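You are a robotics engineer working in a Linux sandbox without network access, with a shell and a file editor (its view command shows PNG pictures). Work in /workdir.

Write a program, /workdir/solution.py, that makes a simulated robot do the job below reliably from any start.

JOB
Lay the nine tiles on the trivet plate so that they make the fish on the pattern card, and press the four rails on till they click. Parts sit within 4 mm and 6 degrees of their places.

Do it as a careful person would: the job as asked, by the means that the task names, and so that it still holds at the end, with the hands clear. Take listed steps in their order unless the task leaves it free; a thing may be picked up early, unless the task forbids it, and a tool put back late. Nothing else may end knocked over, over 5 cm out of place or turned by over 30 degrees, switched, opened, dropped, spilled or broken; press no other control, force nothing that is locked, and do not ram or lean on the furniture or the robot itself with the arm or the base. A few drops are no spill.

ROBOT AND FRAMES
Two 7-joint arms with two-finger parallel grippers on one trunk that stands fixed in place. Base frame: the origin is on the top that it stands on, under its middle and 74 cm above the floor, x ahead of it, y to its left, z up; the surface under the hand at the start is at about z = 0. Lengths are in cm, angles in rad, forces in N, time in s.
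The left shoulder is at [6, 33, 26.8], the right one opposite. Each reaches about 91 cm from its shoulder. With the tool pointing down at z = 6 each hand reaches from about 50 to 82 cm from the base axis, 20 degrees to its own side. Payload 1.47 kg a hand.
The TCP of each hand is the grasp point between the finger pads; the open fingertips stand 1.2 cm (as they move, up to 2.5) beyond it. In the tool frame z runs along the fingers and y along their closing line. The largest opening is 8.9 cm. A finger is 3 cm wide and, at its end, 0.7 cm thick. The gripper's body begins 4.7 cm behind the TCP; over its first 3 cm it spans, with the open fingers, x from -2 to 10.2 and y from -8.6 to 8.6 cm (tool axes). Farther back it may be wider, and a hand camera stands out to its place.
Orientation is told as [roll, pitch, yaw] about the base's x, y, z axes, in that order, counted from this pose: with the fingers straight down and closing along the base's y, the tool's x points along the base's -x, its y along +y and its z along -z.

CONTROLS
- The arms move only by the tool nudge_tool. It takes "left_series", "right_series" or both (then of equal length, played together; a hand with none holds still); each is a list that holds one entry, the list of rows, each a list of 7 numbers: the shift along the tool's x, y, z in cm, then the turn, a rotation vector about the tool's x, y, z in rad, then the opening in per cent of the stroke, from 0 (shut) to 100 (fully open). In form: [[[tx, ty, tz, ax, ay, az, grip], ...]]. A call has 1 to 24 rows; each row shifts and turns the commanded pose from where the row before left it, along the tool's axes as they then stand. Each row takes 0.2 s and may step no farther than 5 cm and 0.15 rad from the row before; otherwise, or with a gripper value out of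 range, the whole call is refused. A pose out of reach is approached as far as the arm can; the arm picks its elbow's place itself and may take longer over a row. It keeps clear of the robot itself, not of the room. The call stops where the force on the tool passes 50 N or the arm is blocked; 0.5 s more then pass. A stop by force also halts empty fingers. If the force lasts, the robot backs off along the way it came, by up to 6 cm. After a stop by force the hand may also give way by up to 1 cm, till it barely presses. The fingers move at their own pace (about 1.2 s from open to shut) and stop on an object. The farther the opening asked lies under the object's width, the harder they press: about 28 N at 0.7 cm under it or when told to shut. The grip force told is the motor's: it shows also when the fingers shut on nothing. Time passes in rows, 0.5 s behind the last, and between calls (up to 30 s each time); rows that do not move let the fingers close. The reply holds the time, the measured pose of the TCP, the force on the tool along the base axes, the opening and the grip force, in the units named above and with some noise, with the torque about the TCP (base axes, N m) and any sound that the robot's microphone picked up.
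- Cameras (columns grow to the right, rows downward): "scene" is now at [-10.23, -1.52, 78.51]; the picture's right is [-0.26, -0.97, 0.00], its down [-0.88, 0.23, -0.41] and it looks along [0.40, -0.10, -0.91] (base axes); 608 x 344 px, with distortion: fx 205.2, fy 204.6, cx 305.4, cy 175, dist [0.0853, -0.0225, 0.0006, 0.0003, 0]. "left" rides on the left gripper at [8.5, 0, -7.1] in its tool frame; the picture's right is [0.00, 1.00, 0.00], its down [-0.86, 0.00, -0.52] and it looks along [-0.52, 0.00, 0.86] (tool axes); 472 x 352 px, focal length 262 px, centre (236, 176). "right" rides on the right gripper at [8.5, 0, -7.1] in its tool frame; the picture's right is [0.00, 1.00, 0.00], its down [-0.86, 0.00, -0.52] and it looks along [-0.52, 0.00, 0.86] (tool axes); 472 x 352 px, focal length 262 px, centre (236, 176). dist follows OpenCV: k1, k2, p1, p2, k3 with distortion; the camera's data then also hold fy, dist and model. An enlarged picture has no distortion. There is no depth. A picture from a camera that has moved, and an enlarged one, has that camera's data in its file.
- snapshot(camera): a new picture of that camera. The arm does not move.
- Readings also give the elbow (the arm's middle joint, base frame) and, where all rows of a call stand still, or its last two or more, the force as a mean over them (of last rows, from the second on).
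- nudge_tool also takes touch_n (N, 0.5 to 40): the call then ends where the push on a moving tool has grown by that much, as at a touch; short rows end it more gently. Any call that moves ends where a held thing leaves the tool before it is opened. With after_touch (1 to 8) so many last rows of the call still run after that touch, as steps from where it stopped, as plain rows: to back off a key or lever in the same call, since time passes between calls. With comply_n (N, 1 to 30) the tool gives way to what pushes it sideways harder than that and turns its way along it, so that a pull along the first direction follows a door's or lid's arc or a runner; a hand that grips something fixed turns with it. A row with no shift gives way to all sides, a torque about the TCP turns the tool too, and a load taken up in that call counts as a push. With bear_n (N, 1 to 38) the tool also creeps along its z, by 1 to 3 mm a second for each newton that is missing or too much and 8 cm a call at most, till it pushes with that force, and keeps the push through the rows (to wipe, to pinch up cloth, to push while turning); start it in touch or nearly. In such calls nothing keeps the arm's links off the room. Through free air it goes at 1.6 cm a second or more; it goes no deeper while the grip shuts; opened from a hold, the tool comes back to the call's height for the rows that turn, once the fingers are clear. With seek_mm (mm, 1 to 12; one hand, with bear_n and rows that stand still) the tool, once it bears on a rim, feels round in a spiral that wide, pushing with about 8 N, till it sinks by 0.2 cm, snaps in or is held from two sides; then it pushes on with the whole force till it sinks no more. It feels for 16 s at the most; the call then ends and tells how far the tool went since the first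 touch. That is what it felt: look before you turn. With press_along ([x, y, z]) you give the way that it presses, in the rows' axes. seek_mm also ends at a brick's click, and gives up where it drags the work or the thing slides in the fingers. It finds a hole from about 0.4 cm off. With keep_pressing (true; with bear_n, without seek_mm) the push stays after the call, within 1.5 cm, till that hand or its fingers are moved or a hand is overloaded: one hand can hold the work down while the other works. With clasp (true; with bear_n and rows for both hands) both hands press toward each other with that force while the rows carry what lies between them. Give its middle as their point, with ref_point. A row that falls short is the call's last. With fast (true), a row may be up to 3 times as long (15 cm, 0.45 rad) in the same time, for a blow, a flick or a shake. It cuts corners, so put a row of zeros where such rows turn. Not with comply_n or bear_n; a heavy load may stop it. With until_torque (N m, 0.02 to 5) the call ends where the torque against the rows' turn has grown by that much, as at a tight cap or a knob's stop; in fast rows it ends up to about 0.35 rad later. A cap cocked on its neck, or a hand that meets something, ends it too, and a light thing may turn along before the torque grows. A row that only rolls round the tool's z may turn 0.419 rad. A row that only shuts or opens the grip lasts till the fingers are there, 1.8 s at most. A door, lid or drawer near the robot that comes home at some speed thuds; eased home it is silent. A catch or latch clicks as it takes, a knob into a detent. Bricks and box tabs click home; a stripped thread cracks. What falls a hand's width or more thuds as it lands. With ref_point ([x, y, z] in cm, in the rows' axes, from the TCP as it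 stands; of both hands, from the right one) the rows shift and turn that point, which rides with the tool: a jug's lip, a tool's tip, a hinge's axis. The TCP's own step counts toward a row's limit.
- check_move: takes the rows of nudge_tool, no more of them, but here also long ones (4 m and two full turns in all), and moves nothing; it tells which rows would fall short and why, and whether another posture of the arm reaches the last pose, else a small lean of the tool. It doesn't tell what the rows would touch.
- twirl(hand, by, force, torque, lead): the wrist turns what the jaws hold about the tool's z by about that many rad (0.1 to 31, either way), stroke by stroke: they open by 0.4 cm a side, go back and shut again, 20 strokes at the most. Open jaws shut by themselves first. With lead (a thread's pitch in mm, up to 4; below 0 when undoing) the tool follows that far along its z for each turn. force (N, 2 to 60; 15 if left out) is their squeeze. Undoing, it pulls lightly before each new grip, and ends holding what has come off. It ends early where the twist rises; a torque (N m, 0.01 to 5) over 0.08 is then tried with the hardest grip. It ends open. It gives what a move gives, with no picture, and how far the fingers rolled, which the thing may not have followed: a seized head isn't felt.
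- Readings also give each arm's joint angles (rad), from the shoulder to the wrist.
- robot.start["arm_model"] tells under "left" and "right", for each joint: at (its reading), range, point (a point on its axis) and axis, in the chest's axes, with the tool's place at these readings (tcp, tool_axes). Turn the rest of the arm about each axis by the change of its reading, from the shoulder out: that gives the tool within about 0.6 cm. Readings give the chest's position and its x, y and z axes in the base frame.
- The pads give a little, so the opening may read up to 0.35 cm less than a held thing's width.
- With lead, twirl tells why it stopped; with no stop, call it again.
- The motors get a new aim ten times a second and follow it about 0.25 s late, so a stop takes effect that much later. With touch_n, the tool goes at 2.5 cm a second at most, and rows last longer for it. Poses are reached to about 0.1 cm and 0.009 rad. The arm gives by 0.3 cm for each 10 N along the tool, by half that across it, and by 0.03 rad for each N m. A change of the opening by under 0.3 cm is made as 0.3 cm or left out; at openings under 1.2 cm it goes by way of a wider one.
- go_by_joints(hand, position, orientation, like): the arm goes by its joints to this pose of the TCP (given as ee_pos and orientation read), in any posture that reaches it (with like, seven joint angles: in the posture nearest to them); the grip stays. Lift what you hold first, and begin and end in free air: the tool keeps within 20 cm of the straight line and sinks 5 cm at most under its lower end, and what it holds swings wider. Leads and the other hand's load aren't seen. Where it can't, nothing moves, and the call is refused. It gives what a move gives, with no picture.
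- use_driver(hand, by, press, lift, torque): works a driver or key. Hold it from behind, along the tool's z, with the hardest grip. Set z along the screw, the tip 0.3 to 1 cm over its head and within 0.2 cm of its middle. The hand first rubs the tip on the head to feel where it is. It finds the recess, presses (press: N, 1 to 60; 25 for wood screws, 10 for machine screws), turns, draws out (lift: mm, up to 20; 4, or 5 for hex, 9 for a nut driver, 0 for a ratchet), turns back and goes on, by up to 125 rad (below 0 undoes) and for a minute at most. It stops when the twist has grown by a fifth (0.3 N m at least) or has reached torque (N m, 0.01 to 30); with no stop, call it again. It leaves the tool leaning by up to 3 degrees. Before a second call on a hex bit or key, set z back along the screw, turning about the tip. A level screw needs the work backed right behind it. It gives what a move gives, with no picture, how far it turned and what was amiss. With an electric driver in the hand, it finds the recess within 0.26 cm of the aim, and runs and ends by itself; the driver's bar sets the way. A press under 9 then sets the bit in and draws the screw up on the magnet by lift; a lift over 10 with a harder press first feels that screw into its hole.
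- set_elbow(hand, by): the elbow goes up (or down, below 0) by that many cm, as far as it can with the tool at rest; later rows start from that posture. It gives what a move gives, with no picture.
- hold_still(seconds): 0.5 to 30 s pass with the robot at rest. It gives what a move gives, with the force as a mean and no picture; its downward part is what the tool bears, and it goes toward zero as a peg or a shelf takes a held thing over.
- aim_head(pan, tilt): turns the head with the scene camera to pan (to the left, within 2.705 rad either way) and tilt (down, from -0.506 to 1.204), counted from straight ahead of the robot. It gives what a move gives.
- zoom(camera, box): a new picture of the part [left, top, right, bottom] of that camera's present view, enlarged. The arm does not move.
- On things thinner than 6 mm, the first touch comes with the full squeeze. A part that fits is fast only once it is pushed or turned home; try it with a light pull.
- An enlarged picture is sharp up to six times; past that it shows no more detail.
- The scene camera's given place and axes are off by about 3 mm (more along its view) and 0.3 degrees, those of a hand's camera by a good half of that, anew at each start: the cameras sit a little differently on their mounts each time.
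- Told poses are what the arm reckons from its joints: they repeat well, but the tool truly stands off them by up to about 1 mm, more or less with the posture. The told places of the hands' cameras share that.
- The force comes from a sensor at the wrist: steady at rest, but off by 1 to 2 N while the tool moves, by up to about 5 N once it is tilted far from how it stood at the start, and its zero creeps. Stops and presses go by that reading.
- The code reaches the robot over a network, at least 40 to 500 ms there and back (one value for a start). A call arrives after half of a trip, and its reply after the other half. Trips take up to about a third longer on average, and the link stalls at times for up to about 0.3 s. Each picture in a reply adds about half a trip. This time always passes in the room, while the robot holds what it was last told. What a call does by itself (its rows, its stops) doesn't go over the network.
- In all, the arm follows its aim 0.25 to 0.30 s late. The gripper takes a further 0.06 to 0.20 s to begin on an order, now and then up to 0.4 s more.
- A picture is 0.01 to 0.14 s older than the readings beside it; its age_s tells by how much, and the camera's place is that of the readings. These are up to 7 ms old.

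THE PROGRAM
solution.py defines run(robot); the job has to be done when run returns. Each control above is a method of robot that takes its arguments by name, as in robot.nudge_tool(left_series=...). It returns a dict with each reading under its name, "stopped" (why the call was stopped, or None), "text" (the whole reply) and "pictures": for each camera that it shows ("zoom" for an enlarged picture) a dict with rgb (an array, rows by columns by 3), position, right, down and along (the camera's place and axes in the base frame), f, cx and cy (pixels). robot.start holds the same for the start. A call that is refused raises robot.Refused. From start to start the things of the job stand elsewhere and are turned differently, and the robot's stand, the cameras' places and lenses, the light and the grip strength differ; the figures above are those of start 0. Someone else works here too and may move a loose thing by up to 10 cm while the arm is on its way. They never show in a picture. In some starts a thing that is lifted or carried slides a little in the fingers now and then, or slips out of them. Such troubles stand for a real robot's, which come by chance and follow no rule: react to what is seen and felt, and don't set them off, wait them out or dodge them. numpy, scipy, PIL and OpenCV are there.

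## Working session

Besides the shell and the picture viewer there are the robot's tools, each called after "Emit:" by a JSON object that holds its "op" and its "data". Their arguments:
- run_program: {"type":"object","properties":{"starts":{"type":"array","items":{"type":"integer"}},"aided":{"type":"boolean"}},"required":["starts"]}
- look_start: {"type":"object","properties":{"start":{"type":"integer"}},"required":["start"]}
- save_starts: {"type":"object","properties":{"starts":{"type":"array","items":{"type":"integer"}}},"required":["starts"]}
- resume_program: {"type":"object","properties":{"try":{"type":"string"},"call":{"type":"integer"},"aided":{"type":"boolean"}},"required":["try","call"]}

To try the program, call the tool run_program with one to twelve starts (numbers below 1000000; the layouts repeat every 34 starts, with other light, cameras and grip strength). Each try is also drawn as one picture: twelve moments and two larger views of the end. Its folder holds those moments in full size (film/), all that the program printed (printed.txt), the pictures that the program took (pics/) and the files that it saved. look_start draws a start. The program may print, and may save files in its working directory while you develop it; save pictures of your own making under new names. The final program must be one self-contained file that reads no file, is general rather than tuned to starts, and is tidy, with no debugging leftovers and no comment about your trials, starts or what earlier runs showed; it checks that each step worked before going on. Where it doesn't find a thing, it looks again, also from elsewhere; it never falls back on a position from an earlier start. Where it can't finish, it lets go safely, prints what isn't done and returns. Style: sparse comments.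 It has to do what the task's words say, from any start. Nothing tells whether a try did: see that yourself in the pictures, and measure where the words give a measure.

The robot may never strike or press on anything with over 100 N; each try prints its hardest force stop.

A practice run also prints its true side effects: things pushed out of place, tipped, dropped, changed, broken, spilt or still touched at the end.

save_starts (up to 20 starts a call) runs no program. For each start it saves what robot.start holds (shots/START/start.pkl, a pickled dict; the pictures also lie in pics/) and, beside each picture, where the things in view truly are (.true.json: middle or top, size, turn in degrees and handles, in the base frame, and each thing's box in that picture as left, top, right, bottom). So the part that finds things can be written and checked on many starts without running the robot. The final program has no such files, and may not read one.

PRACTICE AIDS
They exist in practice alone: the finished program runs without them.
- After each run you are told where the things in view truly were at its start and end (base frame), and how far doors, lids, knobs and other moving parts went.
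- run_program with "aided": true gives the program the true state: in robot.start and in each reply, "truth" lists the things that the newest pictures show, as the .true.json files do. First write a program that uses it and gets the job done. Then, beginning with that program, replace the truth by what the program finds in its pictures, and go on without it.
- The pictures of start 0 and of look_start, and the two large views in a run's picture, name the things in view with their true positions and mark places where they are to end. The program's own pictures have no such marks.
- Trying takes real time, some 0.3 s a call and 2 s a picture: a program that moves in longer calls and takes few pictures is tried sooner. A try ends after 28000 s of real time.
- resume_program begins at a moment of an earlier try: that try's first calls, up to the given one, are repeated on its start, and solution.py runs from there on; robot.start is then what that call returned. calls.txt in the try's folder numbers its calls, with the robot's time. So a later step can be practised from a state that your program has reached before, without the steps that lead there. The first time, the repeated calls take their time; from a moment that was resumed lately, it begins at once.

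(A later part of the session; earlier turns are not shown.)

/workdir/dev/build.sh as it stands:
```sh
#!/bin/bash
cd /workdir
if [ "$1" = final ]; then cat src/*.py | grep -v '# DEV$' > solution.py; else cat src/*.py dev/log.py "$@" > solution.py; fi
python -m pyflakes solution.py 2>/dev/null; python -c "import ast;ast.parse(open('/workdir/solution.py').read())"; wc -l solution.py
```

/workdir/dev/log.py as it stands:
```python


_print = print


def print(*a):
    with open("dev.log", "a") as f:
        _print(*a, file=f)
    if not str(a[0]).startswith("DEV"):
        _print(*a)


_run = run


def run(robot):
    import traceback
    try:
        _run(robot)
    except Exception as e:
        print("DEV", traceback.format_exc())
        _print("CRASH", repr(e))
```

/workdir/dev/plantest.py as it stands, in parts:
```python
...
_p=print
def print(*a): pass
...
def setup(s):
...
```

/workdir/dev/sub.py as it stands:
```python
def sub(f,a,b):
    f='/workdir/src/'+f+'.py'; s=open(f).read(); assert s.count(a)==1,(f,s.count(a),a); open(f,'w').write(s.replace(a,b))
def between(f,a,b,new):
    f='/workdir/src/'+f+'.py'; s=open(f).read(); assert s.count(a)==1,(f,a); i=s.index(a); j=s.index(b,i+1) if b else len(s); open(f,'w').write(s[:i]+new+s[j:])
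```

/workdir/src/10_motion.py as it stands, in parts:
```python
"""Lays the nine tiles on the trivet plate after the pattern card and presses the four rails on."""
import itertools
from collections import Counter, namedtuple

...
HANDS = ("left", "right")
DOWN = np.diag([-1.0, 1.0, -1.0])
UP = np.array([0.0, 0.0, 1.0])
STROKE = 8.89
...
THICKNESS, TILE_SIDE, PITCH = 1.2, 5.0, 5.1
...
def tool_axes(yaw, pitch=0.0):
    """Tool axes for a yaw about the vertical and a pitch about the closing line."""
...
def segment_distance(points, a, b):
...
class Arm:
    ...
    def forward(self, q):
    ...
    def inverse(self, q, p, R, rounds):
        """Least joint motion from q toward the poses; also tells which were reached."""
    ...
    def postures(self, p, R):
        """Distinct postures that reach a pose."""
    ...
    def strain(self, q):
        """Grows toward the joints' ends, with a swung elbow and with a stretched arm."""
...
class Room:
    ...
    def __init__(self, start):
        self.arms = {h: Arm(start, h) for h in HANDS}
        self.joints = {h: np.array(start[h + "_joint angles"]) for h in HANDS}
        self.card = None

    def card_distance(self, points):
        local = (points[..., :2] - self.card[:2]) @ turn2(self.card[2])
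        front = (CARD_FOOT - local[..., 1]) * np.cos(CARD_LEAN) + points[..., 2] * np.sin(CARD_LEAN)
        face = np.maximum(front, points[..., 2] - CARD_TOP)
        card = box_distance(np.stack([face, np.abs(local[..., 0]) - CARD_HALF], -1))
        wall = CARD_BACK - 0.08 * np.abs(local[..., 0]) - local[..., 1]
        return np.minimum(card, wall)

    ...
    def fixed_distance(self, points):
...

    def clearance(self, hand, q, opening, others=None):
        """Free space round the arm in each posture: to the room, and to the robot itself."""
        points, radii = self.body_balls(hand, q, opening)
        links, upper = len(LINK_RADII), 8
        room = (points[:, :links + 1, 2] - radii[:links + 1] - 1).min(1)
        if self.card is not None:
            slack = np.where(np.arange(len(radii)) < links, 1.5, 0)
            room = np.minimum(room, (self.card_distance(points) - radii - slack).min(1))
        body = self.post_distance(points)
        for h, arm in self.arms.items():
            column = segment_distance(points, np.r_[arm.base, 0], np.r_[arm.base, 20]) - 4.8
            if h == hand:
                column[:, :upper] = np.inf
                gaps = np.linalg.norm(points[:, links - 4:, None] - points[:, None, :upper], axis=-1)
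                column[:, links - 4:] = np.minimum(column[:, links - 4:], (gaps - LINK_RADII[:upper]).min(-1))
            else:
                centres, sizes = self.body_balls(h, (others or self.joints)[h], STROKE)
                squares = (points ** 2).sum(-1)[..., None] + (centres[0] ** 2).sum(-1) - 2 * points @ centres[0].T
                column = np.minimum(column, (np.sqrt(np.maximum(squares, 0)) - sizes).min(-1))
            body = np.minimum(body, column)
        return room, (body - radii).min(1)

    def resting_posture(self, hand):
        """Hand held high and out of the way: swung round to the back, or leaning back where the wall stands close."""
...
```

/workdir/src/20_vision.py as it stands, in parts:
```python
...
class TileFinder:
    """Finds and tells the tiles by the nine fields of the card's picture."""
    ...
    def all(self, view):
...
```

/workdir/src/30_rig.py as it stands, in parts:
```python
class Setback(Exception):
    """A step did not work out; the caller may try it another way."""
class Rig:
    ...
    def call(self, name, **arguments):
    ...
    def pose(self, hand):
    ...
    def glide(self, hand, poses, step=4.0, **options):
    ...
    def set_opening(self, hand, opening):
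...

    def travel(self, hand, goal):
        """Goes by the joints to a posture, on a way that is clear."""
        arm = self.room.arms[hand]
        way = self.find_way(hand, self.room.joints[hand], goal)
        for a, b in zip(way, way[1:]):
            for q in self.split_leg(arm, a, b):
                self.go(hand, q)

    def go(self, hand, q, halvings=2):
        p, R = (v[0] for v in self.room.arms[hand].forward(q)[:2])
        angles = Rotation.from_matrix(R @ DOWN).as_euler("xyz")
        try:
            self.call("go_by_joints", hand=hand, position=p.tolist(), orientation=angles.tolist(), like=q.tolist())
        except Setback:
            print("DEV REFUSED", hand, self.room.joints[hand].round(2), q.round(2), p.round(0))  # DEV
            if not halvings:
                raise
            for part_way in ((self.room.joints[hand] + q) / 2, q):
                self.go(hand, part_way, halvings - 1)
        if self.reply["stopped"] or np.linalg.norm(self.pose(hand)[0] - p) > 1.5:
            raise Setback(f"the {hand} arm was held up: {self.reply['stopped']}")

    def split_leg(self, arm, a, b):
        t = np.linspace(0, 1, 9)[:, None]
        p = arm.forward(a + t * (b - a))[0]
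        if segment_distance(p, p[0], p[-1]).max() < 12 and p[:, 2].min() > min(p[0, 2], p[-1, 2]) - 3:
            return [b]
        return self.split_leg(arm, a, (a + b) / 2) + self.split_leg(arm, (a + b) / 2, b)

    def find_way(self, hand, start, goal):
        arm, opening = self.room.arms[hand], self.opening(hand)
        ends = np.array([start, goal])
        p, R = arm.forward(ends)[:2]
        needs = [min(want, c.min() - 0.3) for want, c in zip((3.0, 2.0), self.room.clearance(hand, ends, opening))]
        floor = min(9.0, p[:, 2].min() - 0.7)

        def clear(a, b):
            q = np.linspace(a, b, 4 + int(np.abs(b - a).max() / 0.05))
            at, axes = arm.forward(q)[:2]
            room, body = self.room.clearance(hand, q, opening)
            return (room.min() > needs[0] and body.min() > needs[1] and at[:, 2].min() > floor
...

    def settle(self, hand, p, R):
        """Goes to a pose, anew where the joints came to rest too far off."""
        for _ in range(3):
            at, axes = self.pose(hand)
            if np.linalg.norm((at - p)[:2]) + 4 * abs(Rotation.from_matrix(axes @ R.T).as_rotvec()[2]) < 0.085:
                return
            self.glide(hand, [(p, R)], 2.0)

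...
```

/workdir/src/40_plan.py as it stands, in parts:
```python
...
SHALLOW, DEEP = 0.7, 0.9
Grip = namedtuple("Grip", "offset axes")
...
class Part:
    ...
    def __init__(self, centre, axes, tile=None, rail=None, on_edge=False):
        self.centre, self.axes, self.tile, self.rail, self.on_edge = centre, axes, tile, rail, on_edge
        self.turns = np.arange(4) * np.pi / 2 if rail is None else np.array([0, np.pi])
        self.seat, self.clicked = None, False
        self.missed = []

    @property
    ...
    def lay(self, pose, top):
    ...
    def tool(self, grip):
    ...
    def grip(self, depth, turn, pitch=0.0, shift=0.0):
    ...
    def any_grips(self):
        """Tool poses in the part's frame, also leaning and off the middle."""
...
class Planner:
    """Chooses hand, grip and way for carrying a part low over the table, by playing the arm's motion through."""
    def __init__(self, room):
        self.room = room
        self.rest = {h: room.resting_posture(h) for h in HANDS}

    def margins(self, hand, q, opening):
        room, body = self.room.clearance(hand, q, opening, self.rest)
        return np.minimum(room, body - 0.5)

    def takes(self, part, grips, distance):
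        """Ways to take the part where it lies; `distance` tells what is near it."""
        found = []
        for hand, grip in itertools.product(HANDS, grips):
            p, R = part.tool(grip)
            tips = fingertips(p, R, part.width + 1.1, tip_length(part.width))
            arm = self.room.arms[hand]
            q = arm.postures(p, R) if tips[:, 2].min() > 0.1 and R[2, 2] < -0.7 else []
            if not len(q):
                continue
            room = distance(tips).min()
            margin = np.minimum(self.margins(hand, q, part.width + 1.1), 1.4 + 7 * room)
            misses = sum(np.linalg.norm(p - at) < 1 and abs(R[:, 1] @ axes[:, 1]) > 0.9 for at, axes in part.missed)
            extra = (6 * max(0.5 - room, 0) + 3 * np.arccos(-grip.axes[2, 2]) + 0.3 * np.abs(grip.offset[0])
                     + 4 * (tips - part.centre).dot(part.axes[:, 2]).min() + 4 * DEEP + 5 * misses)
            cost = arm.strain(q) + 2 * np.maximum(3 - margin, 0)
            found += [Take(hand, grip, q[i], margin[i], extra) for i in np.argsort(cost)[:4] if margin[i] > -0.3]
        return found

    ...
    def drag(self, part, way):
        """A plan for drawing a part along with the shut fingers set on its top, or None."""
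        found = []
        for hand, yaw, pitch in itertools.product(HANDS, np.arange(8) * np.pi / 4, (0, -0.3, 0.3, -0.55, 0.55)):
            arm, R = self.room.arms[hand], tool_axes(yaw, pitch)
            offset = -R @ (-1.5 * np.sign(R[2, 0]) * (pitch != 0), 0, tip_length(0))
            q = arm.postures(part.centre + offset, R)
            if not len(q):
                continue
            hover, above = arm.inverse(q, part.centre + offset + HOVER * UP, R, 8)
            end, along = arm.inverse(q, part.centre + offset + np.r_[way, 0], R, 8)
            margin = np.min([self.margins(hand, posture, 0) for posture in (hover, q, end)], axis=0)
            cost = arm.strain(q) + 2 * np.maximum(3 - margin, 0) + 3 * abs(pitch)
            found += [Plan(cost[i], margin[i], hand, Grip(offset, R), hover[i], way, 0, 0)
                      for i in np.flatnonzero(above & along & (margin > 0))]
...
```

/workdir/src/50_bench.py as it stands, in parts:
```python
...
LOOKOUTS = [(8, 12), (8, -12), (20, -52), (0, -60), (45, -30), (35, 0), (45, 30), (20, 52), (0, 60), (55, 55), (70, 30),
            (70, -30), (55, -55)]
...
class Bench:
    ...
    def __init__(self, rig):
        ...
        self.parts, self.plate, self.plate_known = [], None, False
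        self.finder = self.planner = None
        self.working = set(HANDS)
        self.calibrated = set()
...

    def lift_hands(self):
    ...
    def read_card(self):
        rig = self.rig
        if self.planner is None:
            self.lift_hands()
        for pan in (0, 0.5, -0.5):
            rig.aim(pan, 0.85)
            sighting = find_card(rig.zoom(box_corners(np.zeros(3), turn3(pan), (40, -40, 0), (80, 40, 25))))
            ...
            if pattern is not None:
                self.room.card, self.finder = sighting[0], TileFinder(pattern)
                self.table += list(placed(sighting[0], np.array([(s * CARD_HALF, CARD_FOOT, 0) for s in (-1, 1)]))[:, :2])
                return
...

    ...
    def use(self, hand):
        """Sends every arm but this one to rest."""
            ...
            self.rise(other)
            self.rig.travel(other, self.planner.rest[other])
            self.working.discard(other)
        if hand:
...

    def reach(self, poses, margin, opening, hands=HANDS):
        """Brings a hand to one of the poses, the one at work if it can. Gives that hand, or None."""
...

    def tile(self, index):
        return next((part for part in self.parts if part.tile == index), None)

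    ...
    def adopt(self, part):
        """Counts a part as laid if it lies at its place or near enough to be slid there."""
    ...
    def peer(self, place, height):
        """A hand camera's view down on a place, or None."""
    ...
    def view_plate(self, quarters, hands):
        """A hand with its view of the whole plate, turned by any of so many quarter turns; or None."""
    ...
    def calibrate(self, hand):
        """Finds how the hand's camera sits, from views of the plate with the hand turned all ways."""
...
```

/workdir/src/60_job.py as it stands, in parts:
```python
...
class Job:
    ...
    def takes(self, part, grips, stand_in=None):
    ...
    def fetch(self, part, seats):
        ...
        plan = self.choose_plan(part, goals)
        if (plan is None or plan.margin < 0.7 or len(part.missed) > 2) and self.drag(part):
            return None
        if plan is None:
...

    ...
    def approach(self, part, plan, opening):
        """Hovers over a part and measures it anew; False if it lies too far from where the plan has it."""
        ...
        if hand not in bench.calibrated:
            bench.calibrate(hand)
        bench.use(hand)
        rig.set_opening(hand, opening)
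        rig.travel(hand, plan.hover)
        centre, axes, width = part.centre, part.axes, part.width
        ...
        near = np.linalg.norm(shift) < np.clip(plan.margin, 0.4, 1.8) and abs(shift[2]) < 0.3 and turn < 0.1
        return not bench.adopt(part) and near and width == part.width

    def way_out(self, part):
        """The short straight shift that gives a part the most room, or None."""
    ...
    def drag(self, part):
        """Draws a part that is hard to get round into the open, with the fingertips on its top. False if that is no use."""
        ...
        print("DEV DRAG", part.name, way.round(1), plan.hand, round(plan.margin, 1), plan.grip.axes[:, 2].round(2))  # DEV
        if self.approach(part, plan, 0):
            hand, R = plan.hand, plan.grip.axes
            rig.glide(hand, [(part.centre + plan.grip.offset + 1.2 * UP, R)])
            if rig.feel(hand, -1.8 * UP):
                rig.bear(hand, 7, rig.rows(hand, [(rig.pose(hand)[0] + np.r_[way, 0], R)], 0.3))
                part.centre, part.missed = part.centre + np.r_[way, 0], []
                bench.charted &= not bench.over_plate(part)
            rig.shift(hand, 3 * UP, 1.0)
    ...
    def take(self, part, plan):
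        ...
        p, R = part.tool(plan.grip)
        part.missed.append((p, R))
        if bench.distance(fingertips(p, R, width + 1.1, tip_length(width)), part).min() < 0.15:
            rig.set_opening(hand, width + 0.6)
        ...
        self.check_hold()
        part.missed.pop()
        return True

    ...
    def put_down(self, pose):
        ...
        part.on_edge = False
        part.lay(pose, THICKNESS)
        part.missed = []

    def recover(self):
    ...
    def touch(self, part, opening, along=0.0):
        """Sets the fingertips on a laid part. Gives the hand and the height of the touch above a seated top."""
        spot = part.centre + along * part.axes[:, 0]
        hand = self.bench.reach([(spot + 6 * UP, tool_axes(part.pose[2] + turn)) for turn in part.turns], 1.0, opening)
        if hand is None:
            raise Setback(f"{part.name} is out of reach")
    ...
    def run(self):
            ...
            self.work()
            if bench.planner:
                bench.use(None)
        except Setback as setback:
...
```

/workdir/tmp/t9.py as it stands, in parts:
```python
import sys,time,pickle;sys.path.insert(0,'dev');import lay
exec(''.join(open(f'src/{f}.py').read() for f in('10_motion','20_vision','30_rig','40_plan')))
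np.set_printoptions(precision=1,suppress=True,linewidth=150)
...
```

```bash
cd /workdir && python - <<'EOF'
exec(open('dev/sub.py').read())
sub('10_motion','import itertools\n','import heapq\nimport itertools\n')
between('30_rig','''    def travel(self, hand, goal):''','''    def settle(self''','''    def travel(self, hand, goal):
        """Goes by the joints to a posture, on a way that is clear."""
        arm = self.room.arms[hand]
        for _ in range(3):
            way = self.find_way(hand, self.room.joints[hand], goal)
            for q in [q for a, b in zip(way, way[1:]) for q in self.split_leg(arm, a, b)]:
                self.go(hand, q)
                print("DEV ASTRAY", hand, q.round(2), self.room.joints[hand].round(2)) if np.abs(self.room.joints[hand] - q).max() > 0.2 else 0  # DEV
                if np.abs(self.room.joints[hand] - q).max() > 0.3 and q is not goal:
                    break
            else:
                return
        raise Setback(f"the {hand} arm does not keep to its way")

    def go(self, hand, q, halvings=2):
        p, R = (v[0] for v in self.room.arms[hand].forward(q)[:2])
        angles = Rotation.from_matrix(R @ DOWN).as_euler("xyz")
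        try:
            self.call("go_by_joints", hand=hand, position=p.tolist(), orientation=angles.tolist(), like=q.tolist())
        except Setback:
            print("DEV REFUSED", hand, self.room.joints[hand].round(2), q.round(2), p.round(0))  # DEV
            if not halvings:
                raise
            for part_way in ((self.room.joints[hand] + q) / 2, q):
                self.go(hand, part_way, halvings - 1)
        if self.reply["stopped"] or np.linalg.norm(self.pose(hand)[0] - p) > 1.5:
            raise Setback(f"the {hand} arm was held up: {self.reply['stopped']}")

    def split_leg(self, arm, a, b):
        t = np.linspace(0, 1, 9)[:, None]
        p = arm.forward(a + t * (b - a))[0]
        if segment_distance(p, p[0], p[-1]).max() < 12 and p[:, 2].min() > min(p[0, 2], p[-1, 2]) - 3:
            return [b]
        return self.split_leg(arm, a, (a + b) / 2) + self.split_leg(arm, (a + b) / 2, b)

    def waypoints(self, arm, ends, count):
        """Postures to go by: the ends raised, and scattered ones with the tool hanging down."""
        p, R = arm.forward(ends)[:2]
        raised, lifted = arm.inverse(np.tile(ends, (2, 1)), np.r_[p + 10 * UP, p + 24 * UP], np.r_[R, R], 15)
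        q = ends[0] + self.random.uniform(-0.1, 1.1, (count, 7)) * (ends[1] - ends[0]) + self.random.normal(0, 0.35, (count, 7))
        q = np.clip(q - self.random.uniform(0, 0.6, (count, 1)) * np.eye(7)[1], arm.low + 0.1, arm.high - 0.1)
        p, R = arm.forward(q)[:2]
        yaws = np.arctan2(-R[:, 1, 0] - R[:, 0, 1], R[:, 1, 1] - R[:, 0, 0])
        q, reached = arm.inverse(q, np.c_[p[:, :2], np.clip(p[:, 2], 18, 55)], tool_axes(yaws), 12)
        return np.r_[raised[lifted], q[reached]]

    def find_way(self, hand, start, goal):
        arm, opening = self.room.arms[hand], self.opening(hand)

        def leeway(q):
            """Room, room to the robot itself, height, the wrist's distance from the first axis, and the tool's hang."""
            at, axes, points, _ = arm.forward(q)
            wrist = np.linalg.norm(points[:, 5, :2] - arm.base, axis=1)
            return np.stack([*self.room.clearance(hand, q, opening), at[:, 2], wrist, -axes[:, 2, 2]], 1)

        def clear(a, b):
            return (leeway(np.linspace(a, b, 4 + int(np.abs(b - a).max() / 0.05))) > needs).all()

        ends = np.array([start, goal])
        needs = np.minimum((3, 2, 9, 9, 0.5), leeway(ends).min(0) - (0.3, 0.3, 0.7, 0.5, 0.1))
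        if clear(start, goal):
            return [start, goal]
        for count in (30, 150, 400):
            nodes = self.waypoints(arm, ends, count)
            nodes = np.r_[ends, nodes[(leeway(nodes) > needs + (0.7, 0.7, 0, 3, 0)).all(1)]]
            apart = np.linalg.norm((nodes[:, None] - nodes) * (1, 1, 1, 1, 0.7, 0.7, 0.3), axis=-1)
            queue, done = [(0, 0, [0])], set()
            while queue:
                _, length, way = heapq.heappop(queue)
                i = way[-1]
                if i in done or len(way) > 1 and not clear(nodes[way[-2]], nodes[i]):
                    continue
                if i == 1:
                    return [*nodes[way[:-1]], goal]
                done.add(i)
                for j in {1, *np.argsort(apart[i])[:16].tolist()} - done:
                    heapq.heappush(queue, (length + apart[i, j] + 1.3 * apart[j, 1], length + apart[i, j] + 0.4, way + [j]))
        raise Setback(f"no clear way for the {hand} arm")

    def best_posture(self, hand, poses, margin, opening, others, drop):
        """The easiest posture for any of the poses that is clear there and so much lower, as (cost, posture)."""
        arm = self.room.arms[hand]
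        q = np.vstack([arm.postures(p, R) for p, R in poses])
        if not len(q):
            return np.inf, None
        at, axes = arm.forward(q)[:2]
        low, reached = arm.inverse(q, at - drop * UP, axes, 8)
        room = np.min([*self.room.clearance(hand, q, opening, others), *self.room.clearance(hand, low, opening, others)], axis=0)
        cost = np.maximum(arm.strain(q), arm.strain(low)) + 0.1 * np.abs(q - self.room.joints[hand]).sum(1)
        cost[(room < margin) | ~reached | (drop > 0) & (np.minimum(low - arm.low, arm.high - low).min(1) < 0.1)] = np.inf
        return cost.min(), q[cost.argmin()]

''')
between('50_bench','''    def reach(self, poses''','''    def tile(self, index)''','''    def reach(self, poses, margin, opening, hands=HANDS, drop=0.0):
        """Brings a hand to one of the poses, the one at work if that is about as easy. Gives that hand, or None."""
        options = []
        for hand in hands:
            cost, q = self.rig.best_posture(hand, poses, margin, opening, self.planner.rest, drop)
            options.append((cost + 2.5 * (hand not in self.working) + (hand not in self.calibrated), hand, q))
        cost, hand, q = min(options, default=(np.inf, None, None))
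        if cost < np.inf:
            self.use(hand)
            self.rig.set_opening(hand, opening)
            self.rig.travel(hand, q)
            return hand

''')
sub('60_job','''        hand = self.bench.reach([(spot + 6 * UP, tool_axes(part.pose[2] + turn)) for turn in part.turns], 1.0, opening)
''','''        hand = self.bench.reach([(spot + 6 * UP, tool_axes(part.pose[2] + turn)) for turn in part.turns], 0.7, opening, drop=3.8)
''')
sub('60_job','''        if self.approach(part, plan, 0):
            hand, R = plan.hand, plan.grip.axes
''','''        if self.approach(part, plan, TILE_SIDE):
            hand, R = plan.hand, plan.grip.axes
            rig.set_opening(hand, 0)
''')
sub('40_plan','''            margin = np.min([self.margins(hand, posture, 0) for posture in (hover, q, end)], axis=0)
''','''            margin = np.min([self.margins(hand, *state) for state in ((hover, TILE_SIDE), (q, 0), (end, 0))], axis=0)
''')
EOF
cat dev/plantest.py; grep -n "def touch" -A3 src/60_job.py; grep -n "self.touch(" src/60_job.py
```

```text
import os
os.environ['OMP_NUM_THREADS']=os.environ['OPENBLAS_NUM_THREADS']='1'
exec(open('dev/tv.py').read())
import pickle,multiprocessing as mp
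_p=print
def print(*a): pass
class Fake:
    Refused=KeyError
    def __init__(s,st): s.start=st
def setup(s):
    st=pickle.load(open(f'shots/{s}/start.pkl','rb'))
    job=Job(Fake(st));b=job.bench;th=lay.things(s)
    b.room.card=lay.pose([t for t in th if t['name']=='pattern card'][0]);b.planner=Planner(b.room)
    pl=lay.pose([t for t in th if 'plate' in t['name']][0]);b.plate=pl;b.plate_known=True
    b.table += list(placed(b.room.card, np.array([(k * CARD_HALF, CARD_FOOT, 0) for k in (-1, 1)]))[:, :2])
    i=0
    for t in th:
        if 'tile' in t['name'] or 'rail' in t['name']:
            p=lay.pose(t)
            if 'tile' in t['name']: b.enter(Part(np.r_[p[:2],1.2],turn3(p[2]),tile=i));i+=1
            else: b.enter(Part(np.r_[p[:2],1.2],turn3(p[2]),rail=int('long' in t['name'])))
    return job
def one(s):
    job=setup(s);b=job.bench;o=f'{s} n={len(b.parts)}';t0=time.time()
    seq=[(b.tile(i),None) for i in TILE_ORDER if b.tile(i)]+[(None,x) for x in SEATS]
    for part,x in seq:
        if part is None:
            goal=compose(b.plate,x[1])[:2];spare=[r for r in b.loose() if r.rail==x[0]]
            if not spare: continue
            part=min(spare,key=lambda r:np.linalg.norm(r.centre[:2]-goal));seats=[x[1],x[1]+[0,0,np.pi]]
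        else: seats=[cell_of(part)]
        goals=[compose(b.plate,k) for k in seats]
        for k in range(3):
            plan=job.choose_plan(part,goals)
            if plan is None or plan.margin<0.7:
                way=job.way_out(part);dr=way is not None and b.planner.drag(part,way)
                o+=f' | DRAG {part.name}{part.centre[:2].round()} {way} {dr and (round(float(dr.margin),1),dr.grip.axes[:,2])}'
                if dr: part.centre=part.centre+np.r_[way,0];continue
            if plan is None: o+=f' | NONE {part.name}{part.centre[:2].round()}';break
            direct=any(g is plan.goal for g in goals)
            if not direct or plan.margin<1.5 or plan.cost>6: o+=f" | {'D' if direct else 'S'} {part.name.replace('tile ','T').replace('a ','')}{part.centre[:2].round().astype(int)} m{plan.margin:.1f} c{plan.cost:.0f}"
            if direct: break
            part.lay(plan.goal,1.2)
        part.lay(goals[0],LAID_TOP);part.seat=seats[0]
    return o+f' ({time.time()-t0:.0f}s)'
if __name__=='__main__':
    with mp.Pool(os.cpu_count()) as p:
        for o in p.imap(one,list(map(int,sys.argv[1:])) or range(34)): _p(o,flush=True)
299:    def touch(self, part, opening, along=0.0):
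300-        """Sets the fingertips on a laid part. Gives the hand and the height of the touch above a seated top."""
301-        spot = part.centre + along * part.axes[:, 0]
302-        hand = self.bench.reach([(spot + 6 * UP, tool_axes(part.pose[2] + turn)) for turn in part.turns], 0.7, opening, drop=3.8)
313:        hand, height = self.touch(part, 2.8)
353:        hand, start = self.touch(part, 0.0)
369:            other, level = self.touch(beside, 0.0)
```

```bash
cd /workdir && python - <<'EOF'
exec(open('dev/sub.py').read())
sub('60_job','''    def touch(self, part, opening, along=0.0):
        """Sets the fingertips on a laid part. Gives the hand and the height of the touch above a seated top."""
        spot = part.centre + along * part.axes[:, 0]
''','''    def touch(self, part, opening):
        """Sets the fingertips on a laid part. Gives the hand and the height of the touch above a seated top."""
        spot = part.centre
''')
EOF
cat > dev/waytest.py <<'EOF'
exec(open('dev/plantest.py').read().split("def one(s)")[0])
def one(s):
    job=setup(s);b=job.bench;rig=job.rig;rng=np.random.default_rng(s)
    Q={h:[(b.planner.rest[h],STROKE,'rest')] for h in HANDS}
    def fake(h,q): Q[h].append((q,rig.state[h+'_opening'],tag))
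    rig.travel=fake;b.use=lambda h:None;rig.look=lambda h:1
    def so(h,o): rig.state[h+'_opening']=o
    rig.set_opening=so
    near=sorted(b.parts,key=lambda p:b.room.fixed_distance(p.centre))
    for part in near[:4]+near[-1:]:
        tag='peer';b.peer(part.centre[:2],30)
        tk=job.takes(part,part.any_grips())
        for t in sorted(tk,key=lambda t:t.cost-t.margin)[:3]:
            arm=b.room.arms[t.hand];p,R=arm.forward(t.posture)[:2]
            q,ok=arm.inverse(t.posture[None],p+6*UP,R,8)
            if ok[0] and b.planner.margins(t.hand,q,part.width+1.1)[0]>0: Q[t.hand].append((q[0],part.width+1.1,'take'))
        way=job.way_out(part);dr=way is not None and b.planner.drag(part,way)
        if dr: Q[dr.hand].append((dr.hover,5,'drag'))
    tag='look'
    for l in LOOKOUTS: b.peer(np.array(l,float),42)
    tag='plate'
    for h in HANDS:
        for k in range(4): b.view_plate([k],[h])
    out=[];ts=[];legs=[]
    for h in HANDS:
        for n in range(25):
            i,j=rng.choice(len(Q[h]),2,replace=False)
            for hh in HANDS: b.room.joints[hh]=b.planner.rest[hh]
            rig.state[h+'_opening']=Q[h][j][1]
            t0=time.time()
            try: legs.append(len(rig.find_way(h,Q[h][i][0],Q[h][j][0]))-1)
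            except Setback: out.append((h,Q[h][i][2],Q[h][i][0].round(1).tolist(),Q[h][j][2],Q[h][j][0].round(1).tolist()))
            ts.append(time.time()-t0)
    return s,round(np.mean(ts),2),round(max(ts),1),np.bincount(legs).tolist(),out
if __name__=='__main__':
    with mp.Pool(2) as p:
        for o in p.imap(one,list(map(int,sys.argv[1:])) or range(34)): _p(*o,flush=True)
EOF
time timeout 550 python dev/waytest.py 17 0 4 8 1 2 2>&1 | cut -c1-600
```

```text
17 0.14 1.0 [0, 27, 10, 2, 0, 2, 2, 0, 1] [('left', 'plate', [2.5, -0.1, -1.4, 2.2, -0.1, 0.9, -2.8], 'drag', [-1.8, 0.5, -2.1, 2.7, -0.0, 1.0, 2.3]), ('left', 'take', [2.3, -0.6, -0.3, 3.0, -0.3, 0.7, -2.1], 'look', [-1.2, -0.8, -0.8, 2.4, -0.0, 1.5, -1.6]), ('left', 'peer', [1.8, -0.7, 0.7, 2.7, -0.1, 1.2, 1.9], 'look', [-1.2, -0.8, -0.8, 2.4, -0.0, 1.5, -1.6]), ('left', 'take', [2.3, -0.6, -0.3, 3.0, -0.3, 0.7, -2.1], 'look', [1.5, -0.6, -0.0, 2.6, -0.0, 0.7, 0.0]), ('left', 'take', [-0.6, 0.1, 3.0, 2.7, 2.7, -0.6, 1.7], 'look', [-1.2, -0.8, -0.8, 2.4, -0.0, 1.5, -1.6]), ('left', 'look', [1
0 0.03 0.5 [0, 39, 7, 2, 0, 1, 1] []
4 0.01 0.0 [0, 35, 15] []
8 0.04 0.6 [0, 32, 12, 3, 1, 0, 2] []
1 0.01 0.1 [0, 40, 8, 2] []
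2 0.01 0.1 [0, 36, 10, 4] []
real	0m23.581s
user	0m41.487s
sys	0m0.320s
```

```bash
cd /workdir && timeout 570 python dev/waytest.py 2>&1 > tmp/way.txt; python - <<'EOF'
import re
for l in open('/workdir/tmp/way.txt'):
    s=l.split(' [(')
    if len(s)>1:
        print(s[0])
        for x in eval('[('+s[1])[:6]: print('    ',*x)
EOF
awk '{print $3}' tmp/way.txt | sort -n | tail -3
```

```text
9 0.04 1.5 [0, 37, 9, 1, 1]
     right take [-1.3, 0.5, 0.7, 2.0, -0.1, 1.3, -2.6] take [2.0, -0.5, -0.3, 3.0, 2.0, -0.2, -1.9]
     right take [2.0, -0.5, -0.3, 3.0, 2.0, -0.2, -1.9] look [1.5, -0.6, -0.0, 2.6, 0.0, 0.7, -0.0]
17 0.13 0.9 [0, 27, 10, 2, 0, 2, 2, 0, 1]
     left plate [2.5, -0.1, -1.4, 2.2, -0.1, 0.9, -2.8] drag [-1.8, 0.5, -2.1, 2.7, -0.0, 1.0, 2.3]
     left take [2.3, -0.6, -0.3, 3.0, -0.3, 0.7, -2.1] look [-1.2, -0.8, -0.8, 2.4, -0.0, 1.5, -1.6]
     left peer [1.8, -0.7, 0.7, 2.7, -0.1, 1.2, 1.9] look [-1.2, -0.8, -0.8, 2.4, -0.0, 1.5, -1.6]
     left take [2.3, -0.6, -0.3, 3.0, -0.3, 0.7, -2.1] look [1.5, -0.6, -0.0, 2.6, -0.0, 0.7, 0.0]
     left take [-0.6, 0.1, 3.0, 2.7, 2.7, -0.6, 1.7] look [-1.2, -0.8, -0.8, 2.4, -0.0, 1.5, -1.6]
     left look [1.5, -0.6, -0.0, 2.6, -0.0, 0.7, 0.0] take [-0.6, 0.1, 3.0, 2.7, 2.7, -0.6, 1.7]
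18 0.02 0.4 [0, 40, 7, 1, 0, 1]
     right look [-1.2, -0.8, -0.8, 2.4, -0.0, 1.5, -1.6] peer [-0.0, -0.7, 1.0, 2.6, -0.0, 1.1, 1.8]
20 0.03 0.5 [0, 38, 9, 0, 1, 1]
     left look [-1.2, -0.8, -0.8, 2.4, -0.0, 1.5, -1.6] take [1.5, 0.2, -0.0, 2.2, 0.2, 0.9, 0.6]
22 0.05 0.5 [0, 34, 8, 2, 3, 1, 1]
     right look [-1.2, -0.8, -0.8, 2.4, -0.0, 1.5, -1.6] take [0.9, 0.5, 0.6, 2.0, -0.4, 0.8, -2.8]
0.6
0.9
1.5
```

```bash
cd /workdir && python - <<'EOF'
exec(open('dev/sub.py').read())
sub('30_rig','''    def waypoints(self, arm, ends, count):''','''    def waypoints(self, arm, ends, count, scatter):''')
sub('30_rig','self.random.normal(0, 0.35, (count, 7))','self.random.normal(0, scatter, (count, 7))')
sub('30_rig','''        for count in (30, 150, 400):
            nodes = self.waypoints(arm, ends, count)
            nodes = np.r_[ends, nodes[(leeway(nodes) > needs + (0.7, 0.7, 0, 3, 0)).all(1)]]
''','''        for count, scatter in ((30, 0.3), (150, 0.35), (600, 0.5), (1500, 0.8)):
            nodes = self.waypoints(arm, ends, count, scatter)
            nodes = np.r_[ends, nodes[(leeway(nodes) > needs + (0.5, 0.5, 0, 2, 0)).all(1)]]
''')
EOF
timeout 570 python dev/waytest.py 9 17 18 20 22 2>&1 > tmp/way.txt; cat > tmp/way.py <<'EOF'
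for l in open('/workdir/tmp/way.txt'):
    s=l.split(' [(')
    print(s[0].strip())
    if len(s)>1:
        for x in eval('[('+s[1])[:6]: print('    ',*x)
EOF
python tmp/way.py
```

```text
9 0.17 3.9 [0, 37, 10, 0, 0, 1]
     right take [2.0, -0.5, -0.3, 3.0, 2.0, -0.2, -1.9] look [1.5, -0.6, -0.0, 2.6, 0.0, 0.7, -0.0]
     right take [-0.5, 0.6, 0.9, 1.9, -0.6, 0.9, -2.7] take [2.0, -0.5, -0.3, 3.0, 2.0, -0.2, -1.9]
17 0.22 1.9 [0, 27, 9, 4, 1, 2, 2, 2, 2]
     left plate [2.5, -0.1, -1.4, 2.2, -0.1, 0.9, -2.8] drag [-1.8, 0.5, -2.1, 2.7, -0.0, 1.0, 2.3]
18 0.02 0.3 [0, 40, 6, 2, 1, 1] []
20 0.03 0.5 [0, 38, 9, 1, 2] []
22 0.04 0.4 [0, 34, 8, 3, 3, 2] []
```

```bash
cd /workdir && grep -n "missed\|\.rest\b\|\.rest\[" src/*.py | cut -c1-170 && python - <<'EOF'
exec(open('dev/sub.py').read())
import re
sub('10_motion','''        self.card = None
''','''        self.card = self.rest = None
''')
sub('10_motion','''    def clearance(self, hand, q, opening, others=None):
        """Free space round the arm in each posture: to the room, and to the robot itself."""''','''    def clearance(self, hand, q, opening, others):
        """Free space round the arm in each posture: to the room, and to the robot itself with the other arm so posed."""''')
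sub('10_motion','''(others or self.joints)[h]''','''others[h]''')
sub('10_motion','''        if self.card is not None:
            slack = np.where(np.arange(len(radii)) < links, 1.5, 0)
            room = np.minimum(room, (self.card_distance(points) - radii - slack).min(1))
''','''        slack = np.where(np.arange(len(radii)) < links, 1.5, 0)
        room = np.minimum(room, (self.card_distance(points) - radii - slack).min(1))
''')
sub('10_motion','''    def card_distance(self, points):''','''    def place_card(self, card):
        self.card = card
        self.rest = self.rest or {h: self.resting_posture(h) for h in HANDS}

    def card_distance(self, points):''')
sub('30_rig','''            way = self.find_way(hand, self.room.joints[hand], goal)
''','''            start, rest = self.room.joints[hand], self.room.rest[hand]
            way = self.find_way(hand, start, goal)
            if way is None:
                out, back = self.find_way(hand, start, rest), self.find_way(hand, rest, goal)
                if out is None or back is None:
                    raise Setback(f"no clear way for the {hand} arm")
                way = out + back[1:]
''')
sub('30_rig','''way + [j]))
        raise Setback(f"no clear way for the {hand} arm")
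''','''way + [j]))
''')
sub('30_rig','''    def find_way(self, hand, start, goal):
''','''    def find_way(self, hand, start, goal):
        """Postures with clear straight legs between them, or None."""
''')
sub('30_rig','*self.room.clearance(hand, q, opening), at','*self.room.clearance(hand, q, opening, self.room.joints), at')
sub('30_rig','''margin, opening, others, drop):''','''margin, opening, drop):''')
sub('30_rig','''        room = np.min([*self.room.clearance(hand, q, opening, others), *self.room.clearance(hand, low, opening, others)], axis=0)
''','''        room = np.min([self.room.clearance(hand, state, opening, self.room.rest) for state in (q, low)], axis=(0, 1))
''')
sub('40_plan','''        self.rest = {h: room.resting_posture(h) for h in HANDS}
''','''        self.missed = []
''')
sub('40_plan','opening, self.rest)','opening, self.room.rest)')
sub('40_plan','''        self.seat, self.clicked = None, False
        self.missed = []
''','''        self.seat, self.clicked = None, False
''')
sub('40_plan','''    def takes(self, part, grips, distance):''','''    def doubt(self, hand, p, R):
        """Cost of a grip that is like one that failed before."""
        return sum(3 * (abs(R[:, 1] @ axes[:, 1]) > 0.9) + 3 * (hand == used and R[:, 0] @ axes[:, 0] > 0.9)
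                   for used, at, axes in self.missed if np.linalg.norm(p - at) < 1.5)

    def takes(self, part, grips, distance):''')
sub('40_plan','''            misses = sum(np.linalg.norm(p - at) < 1 and abs(R[:, 1] @ axes[:, 1]) > 0.9 for at, axes in part.missed)
''','')
sub('40_plan','4 * DEEP + 5 * misses)','4 * DEEP + self.doubt(hand, p, R))')
sub('40_plan','''+ 3 * abs(pitch)
''','''+ 3 * abs(pitch) + self.doubt(hand, part.centre + offset, R)
''')
sub('40_plan','''Grip(offset, R), hover[i], way, 0, 0)''','''Grip(part.axes.T @ offset, part.axes.T @ R), hover[i], way, 0, 0)''')
sub('50_bench','''        self.finder = self.planner = None
''','''        self.finder, self.planner = None, Planner(rig.room)
''')
sub('50_bench','''        if self.planner is None:
            self.lift_hands()''','''        if self.room.card is None:
            self.lift_hands()''')
sub('50_bench','''            if self.planner is None:
                self.room.card = sighting[0]
                self.planner = Planner(self.room)
''','''            self.room.place_card(sighting[0])
''')
sub('50_bench','''                self.room.card, self.finder = sighting[0], TileFinder(pattern)
''','''                self.room.place_card(sighting[0])
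                self.finder = TileFinder(pattern)
''')
sub('50_bench','self.planner.rest[other]','self.room.rest[other]')
sub('50_bench','opening, self.planner.rest, drop)','opening, drop)')
sub('60_job','''        if (plan is None or plan.margin < 0.7 or len(part.missed) > 2) and self.drag(part):
''','''        misses = sum(np.linalg.norm(at[:2] - part.centre[:2]) < 1.5 for _, at, _ in bench.planner.missed)
        if (plan is None or plan.margin < 0.7 or misses > 2) and self.drag(part):
''')
sub('60_job','''            bench.calibrate(hand)
        bench.use(hand)
''','''            bench.calibrate(hand)
        bench.use(hand)
        bench.planner.missed.append((hand, *part.tool(plan.grip)))
''')
sub('60_job','''        return not bench.adopt(part) and near and width == part.width
''','''        bench.planner.missed.pop()
        return not bench.adopt(part) and near and width == part.width
''')
sub('60_job','''            hand, R = plan.hand, plan.grip.axes
            rig.set_opening(hand, 0)
            rig.glide(hand, [(part.centre + plan.grip.offset + 1.2 * UP, R)])
''','''            hand, (p, R) = plan.hand, part.tool(plan.grip)
            bench.planner.missed.append((hand, p, R))
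            rig.set_opening(hand, 0)
            rig.glide(hand, [(p + 1.2 * UP, R)])
''')
sub('60_job','''                part.centre, part.missed = part.centre + np.r_[way, 0], []
''','''                part.centre = part.centre + np.r_[way, 0]
''')
sub('60_job','''        part.missed.append((p, R))
''','''        bench.planner.missed.append((hand, p, R))
''')
sub('60_job','''        part.missed.pop()
''','''        bench.planner.missed.pop()
''')
sub('60_job','''        part.lay(pose, THICKNESS)
        part.missed = []
''','''        part.lay(pose, THICKNESS)
''')
sub('60_job','''            if bench.planner:
''','''            if bench.room.card is not None:
''')
for f in ('dev/plantest.py','dev/waytest.py'):
    s=open(f).read()
    s=s.replace("b.room.card=lay.pose([t for t in th if t['name']=='pattern card'][0]);b.planner=Planner(b.room)","b.room.place_card(lay.pose([t for t in th if t['name']=='pattern card'][0]))").replace('b.planner.rest','b.room.rest')
    s=s.replace("try: legs.append(len(rig.find_way(h,Q[h][i][0],Q[h][j][0]))-1)\n            except Setback:","try: legs.append(len(rig.find_way(h,Q[h][i][0],Q[h][j][0]) or rig.find_way(h,Q[h][i][0],b.room.rest[h])+rig.find_way(h,b.room.rest[h],Q[h][j][0]))-1)\n            except TypeError:")
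    open(f,'w').write(s)
EOF
dev/build.sh; timeout 570 python dev/waytest.py 9 17 2>&1 > tmp/way.txt; python tmp/way.py; python dev/plantest.py 17 0 | cut -c1-400; grep -n "planner" dev/replay.py
```

```text
src/40_plan.py:18:        self.missed = []
src/40_plan.py:94:        self.rest = {h: room.resting_posture(h) for h in HANDS}
src/40_plan.py:97:        room, body = self.room.clearance(hand, q, opening, self.rest)
src/40_plan.py:112:            misses = sum(np.linalg.norm(p - at) < 1 and abs(R[:, 1] @ axes[:, 1]) > 0.9 for at, axes in part.missed)
src/50_bench.py:74:            self.rig.travel(other, self.planner.rest[other])
src/50_bench.py:84:            cost, q = self.rig.best_posture(hand, poses, margin, opening, self.planner.rest, drop)
src/60_job.py:80:        if (plan is None or plan.margin < 0.7 or len(part.missed) > 2) and self.drag(part):
src/60_job.py:143:                part.centre, part.missed = part.centre + np.r_[way, 0], []
src/60_job.py:154:        part.missed.append((p, R))
src/60_job.py:166:        part.missed.pop()
src/60_job.py:216:        part.missed = []
2026 solution.py
9 0.27 8.3 [0, 37, 10, 0, 0, 2]
     right take [-0.5, 0.6, 0.9, 1.9, -0.6, 0.9, -2.7] take [2.0, -0.5, -0.3, 3.0, 2.0, -0.2, -1.9]
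17 0.17 1.4 [0, 27, 11, 1, 2, 3, 4, 1, 0, 0, 1] []
17 n=13 | S T2[13  3] m2.1 c4 | DRAG tile 8[-5. 12.] [2.1  5.08] (3.1, array([-0.48,  0.21, -0.85])) | S T8[-2 17] m1.9 c8 (21s)
0 n=13 | DRAG tile 2[-7. -6.] [ 2.1  -5.08] None | NONE tile 2[-7. -6.] | S T3[ 6 -9] m2.2 c4 | S long rail[14 19] m3.7 c0 (7s)
```

```bash
cd /workdir && python - <<'EOF'
exec(open('dev/sub.py').read())
sub('40_plan','''            margin = np.min([self.margins(hand, *state) for state in ((hover, TILE_SIDE), (q, 0), (end, 0))], axis=0)
''','''            margin = np.min([self.margins(hand, posture, 0) for posture in (hover, q, end)], axis=0)
''')
sub('60_job','''        if self.approach(part, plan, TILE_SIDE):
''','''        openings = [o for o in (5, 3.5, 2) if bench.planner.margins(plan.hand, plan.hover, o)[0] > min(plan.margin, 1)]
        if self.approach(part, plan, max(openings, default=0)):
''')
EOF
dev/build.sh; python dev/plantest.py 0 8 | cut -c1-400
```

```text
2027 solution.py
0 n=13 | DRAG tile 2[-7. -6.] [ 2.1  -5.08] (0.3, array([ 0.47,  0.23, -0.85])) | S T2[ -4 -11] m2.4 c6 | S T3[ 6 -9] m2.2 c4 | S long rail[14 19] m3.7 c0 (17s)
8 n=13 | S T5[14 -5] m4.0 c2 | S T8[ -2 -10] m1.0 c7 | S T9[14 18] m4.9 c1 | DRAG a short rail[55. -9.] [-5.08 -2.1 ] (2.1, array([ 0.,  0., -1.])) (21s)
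```

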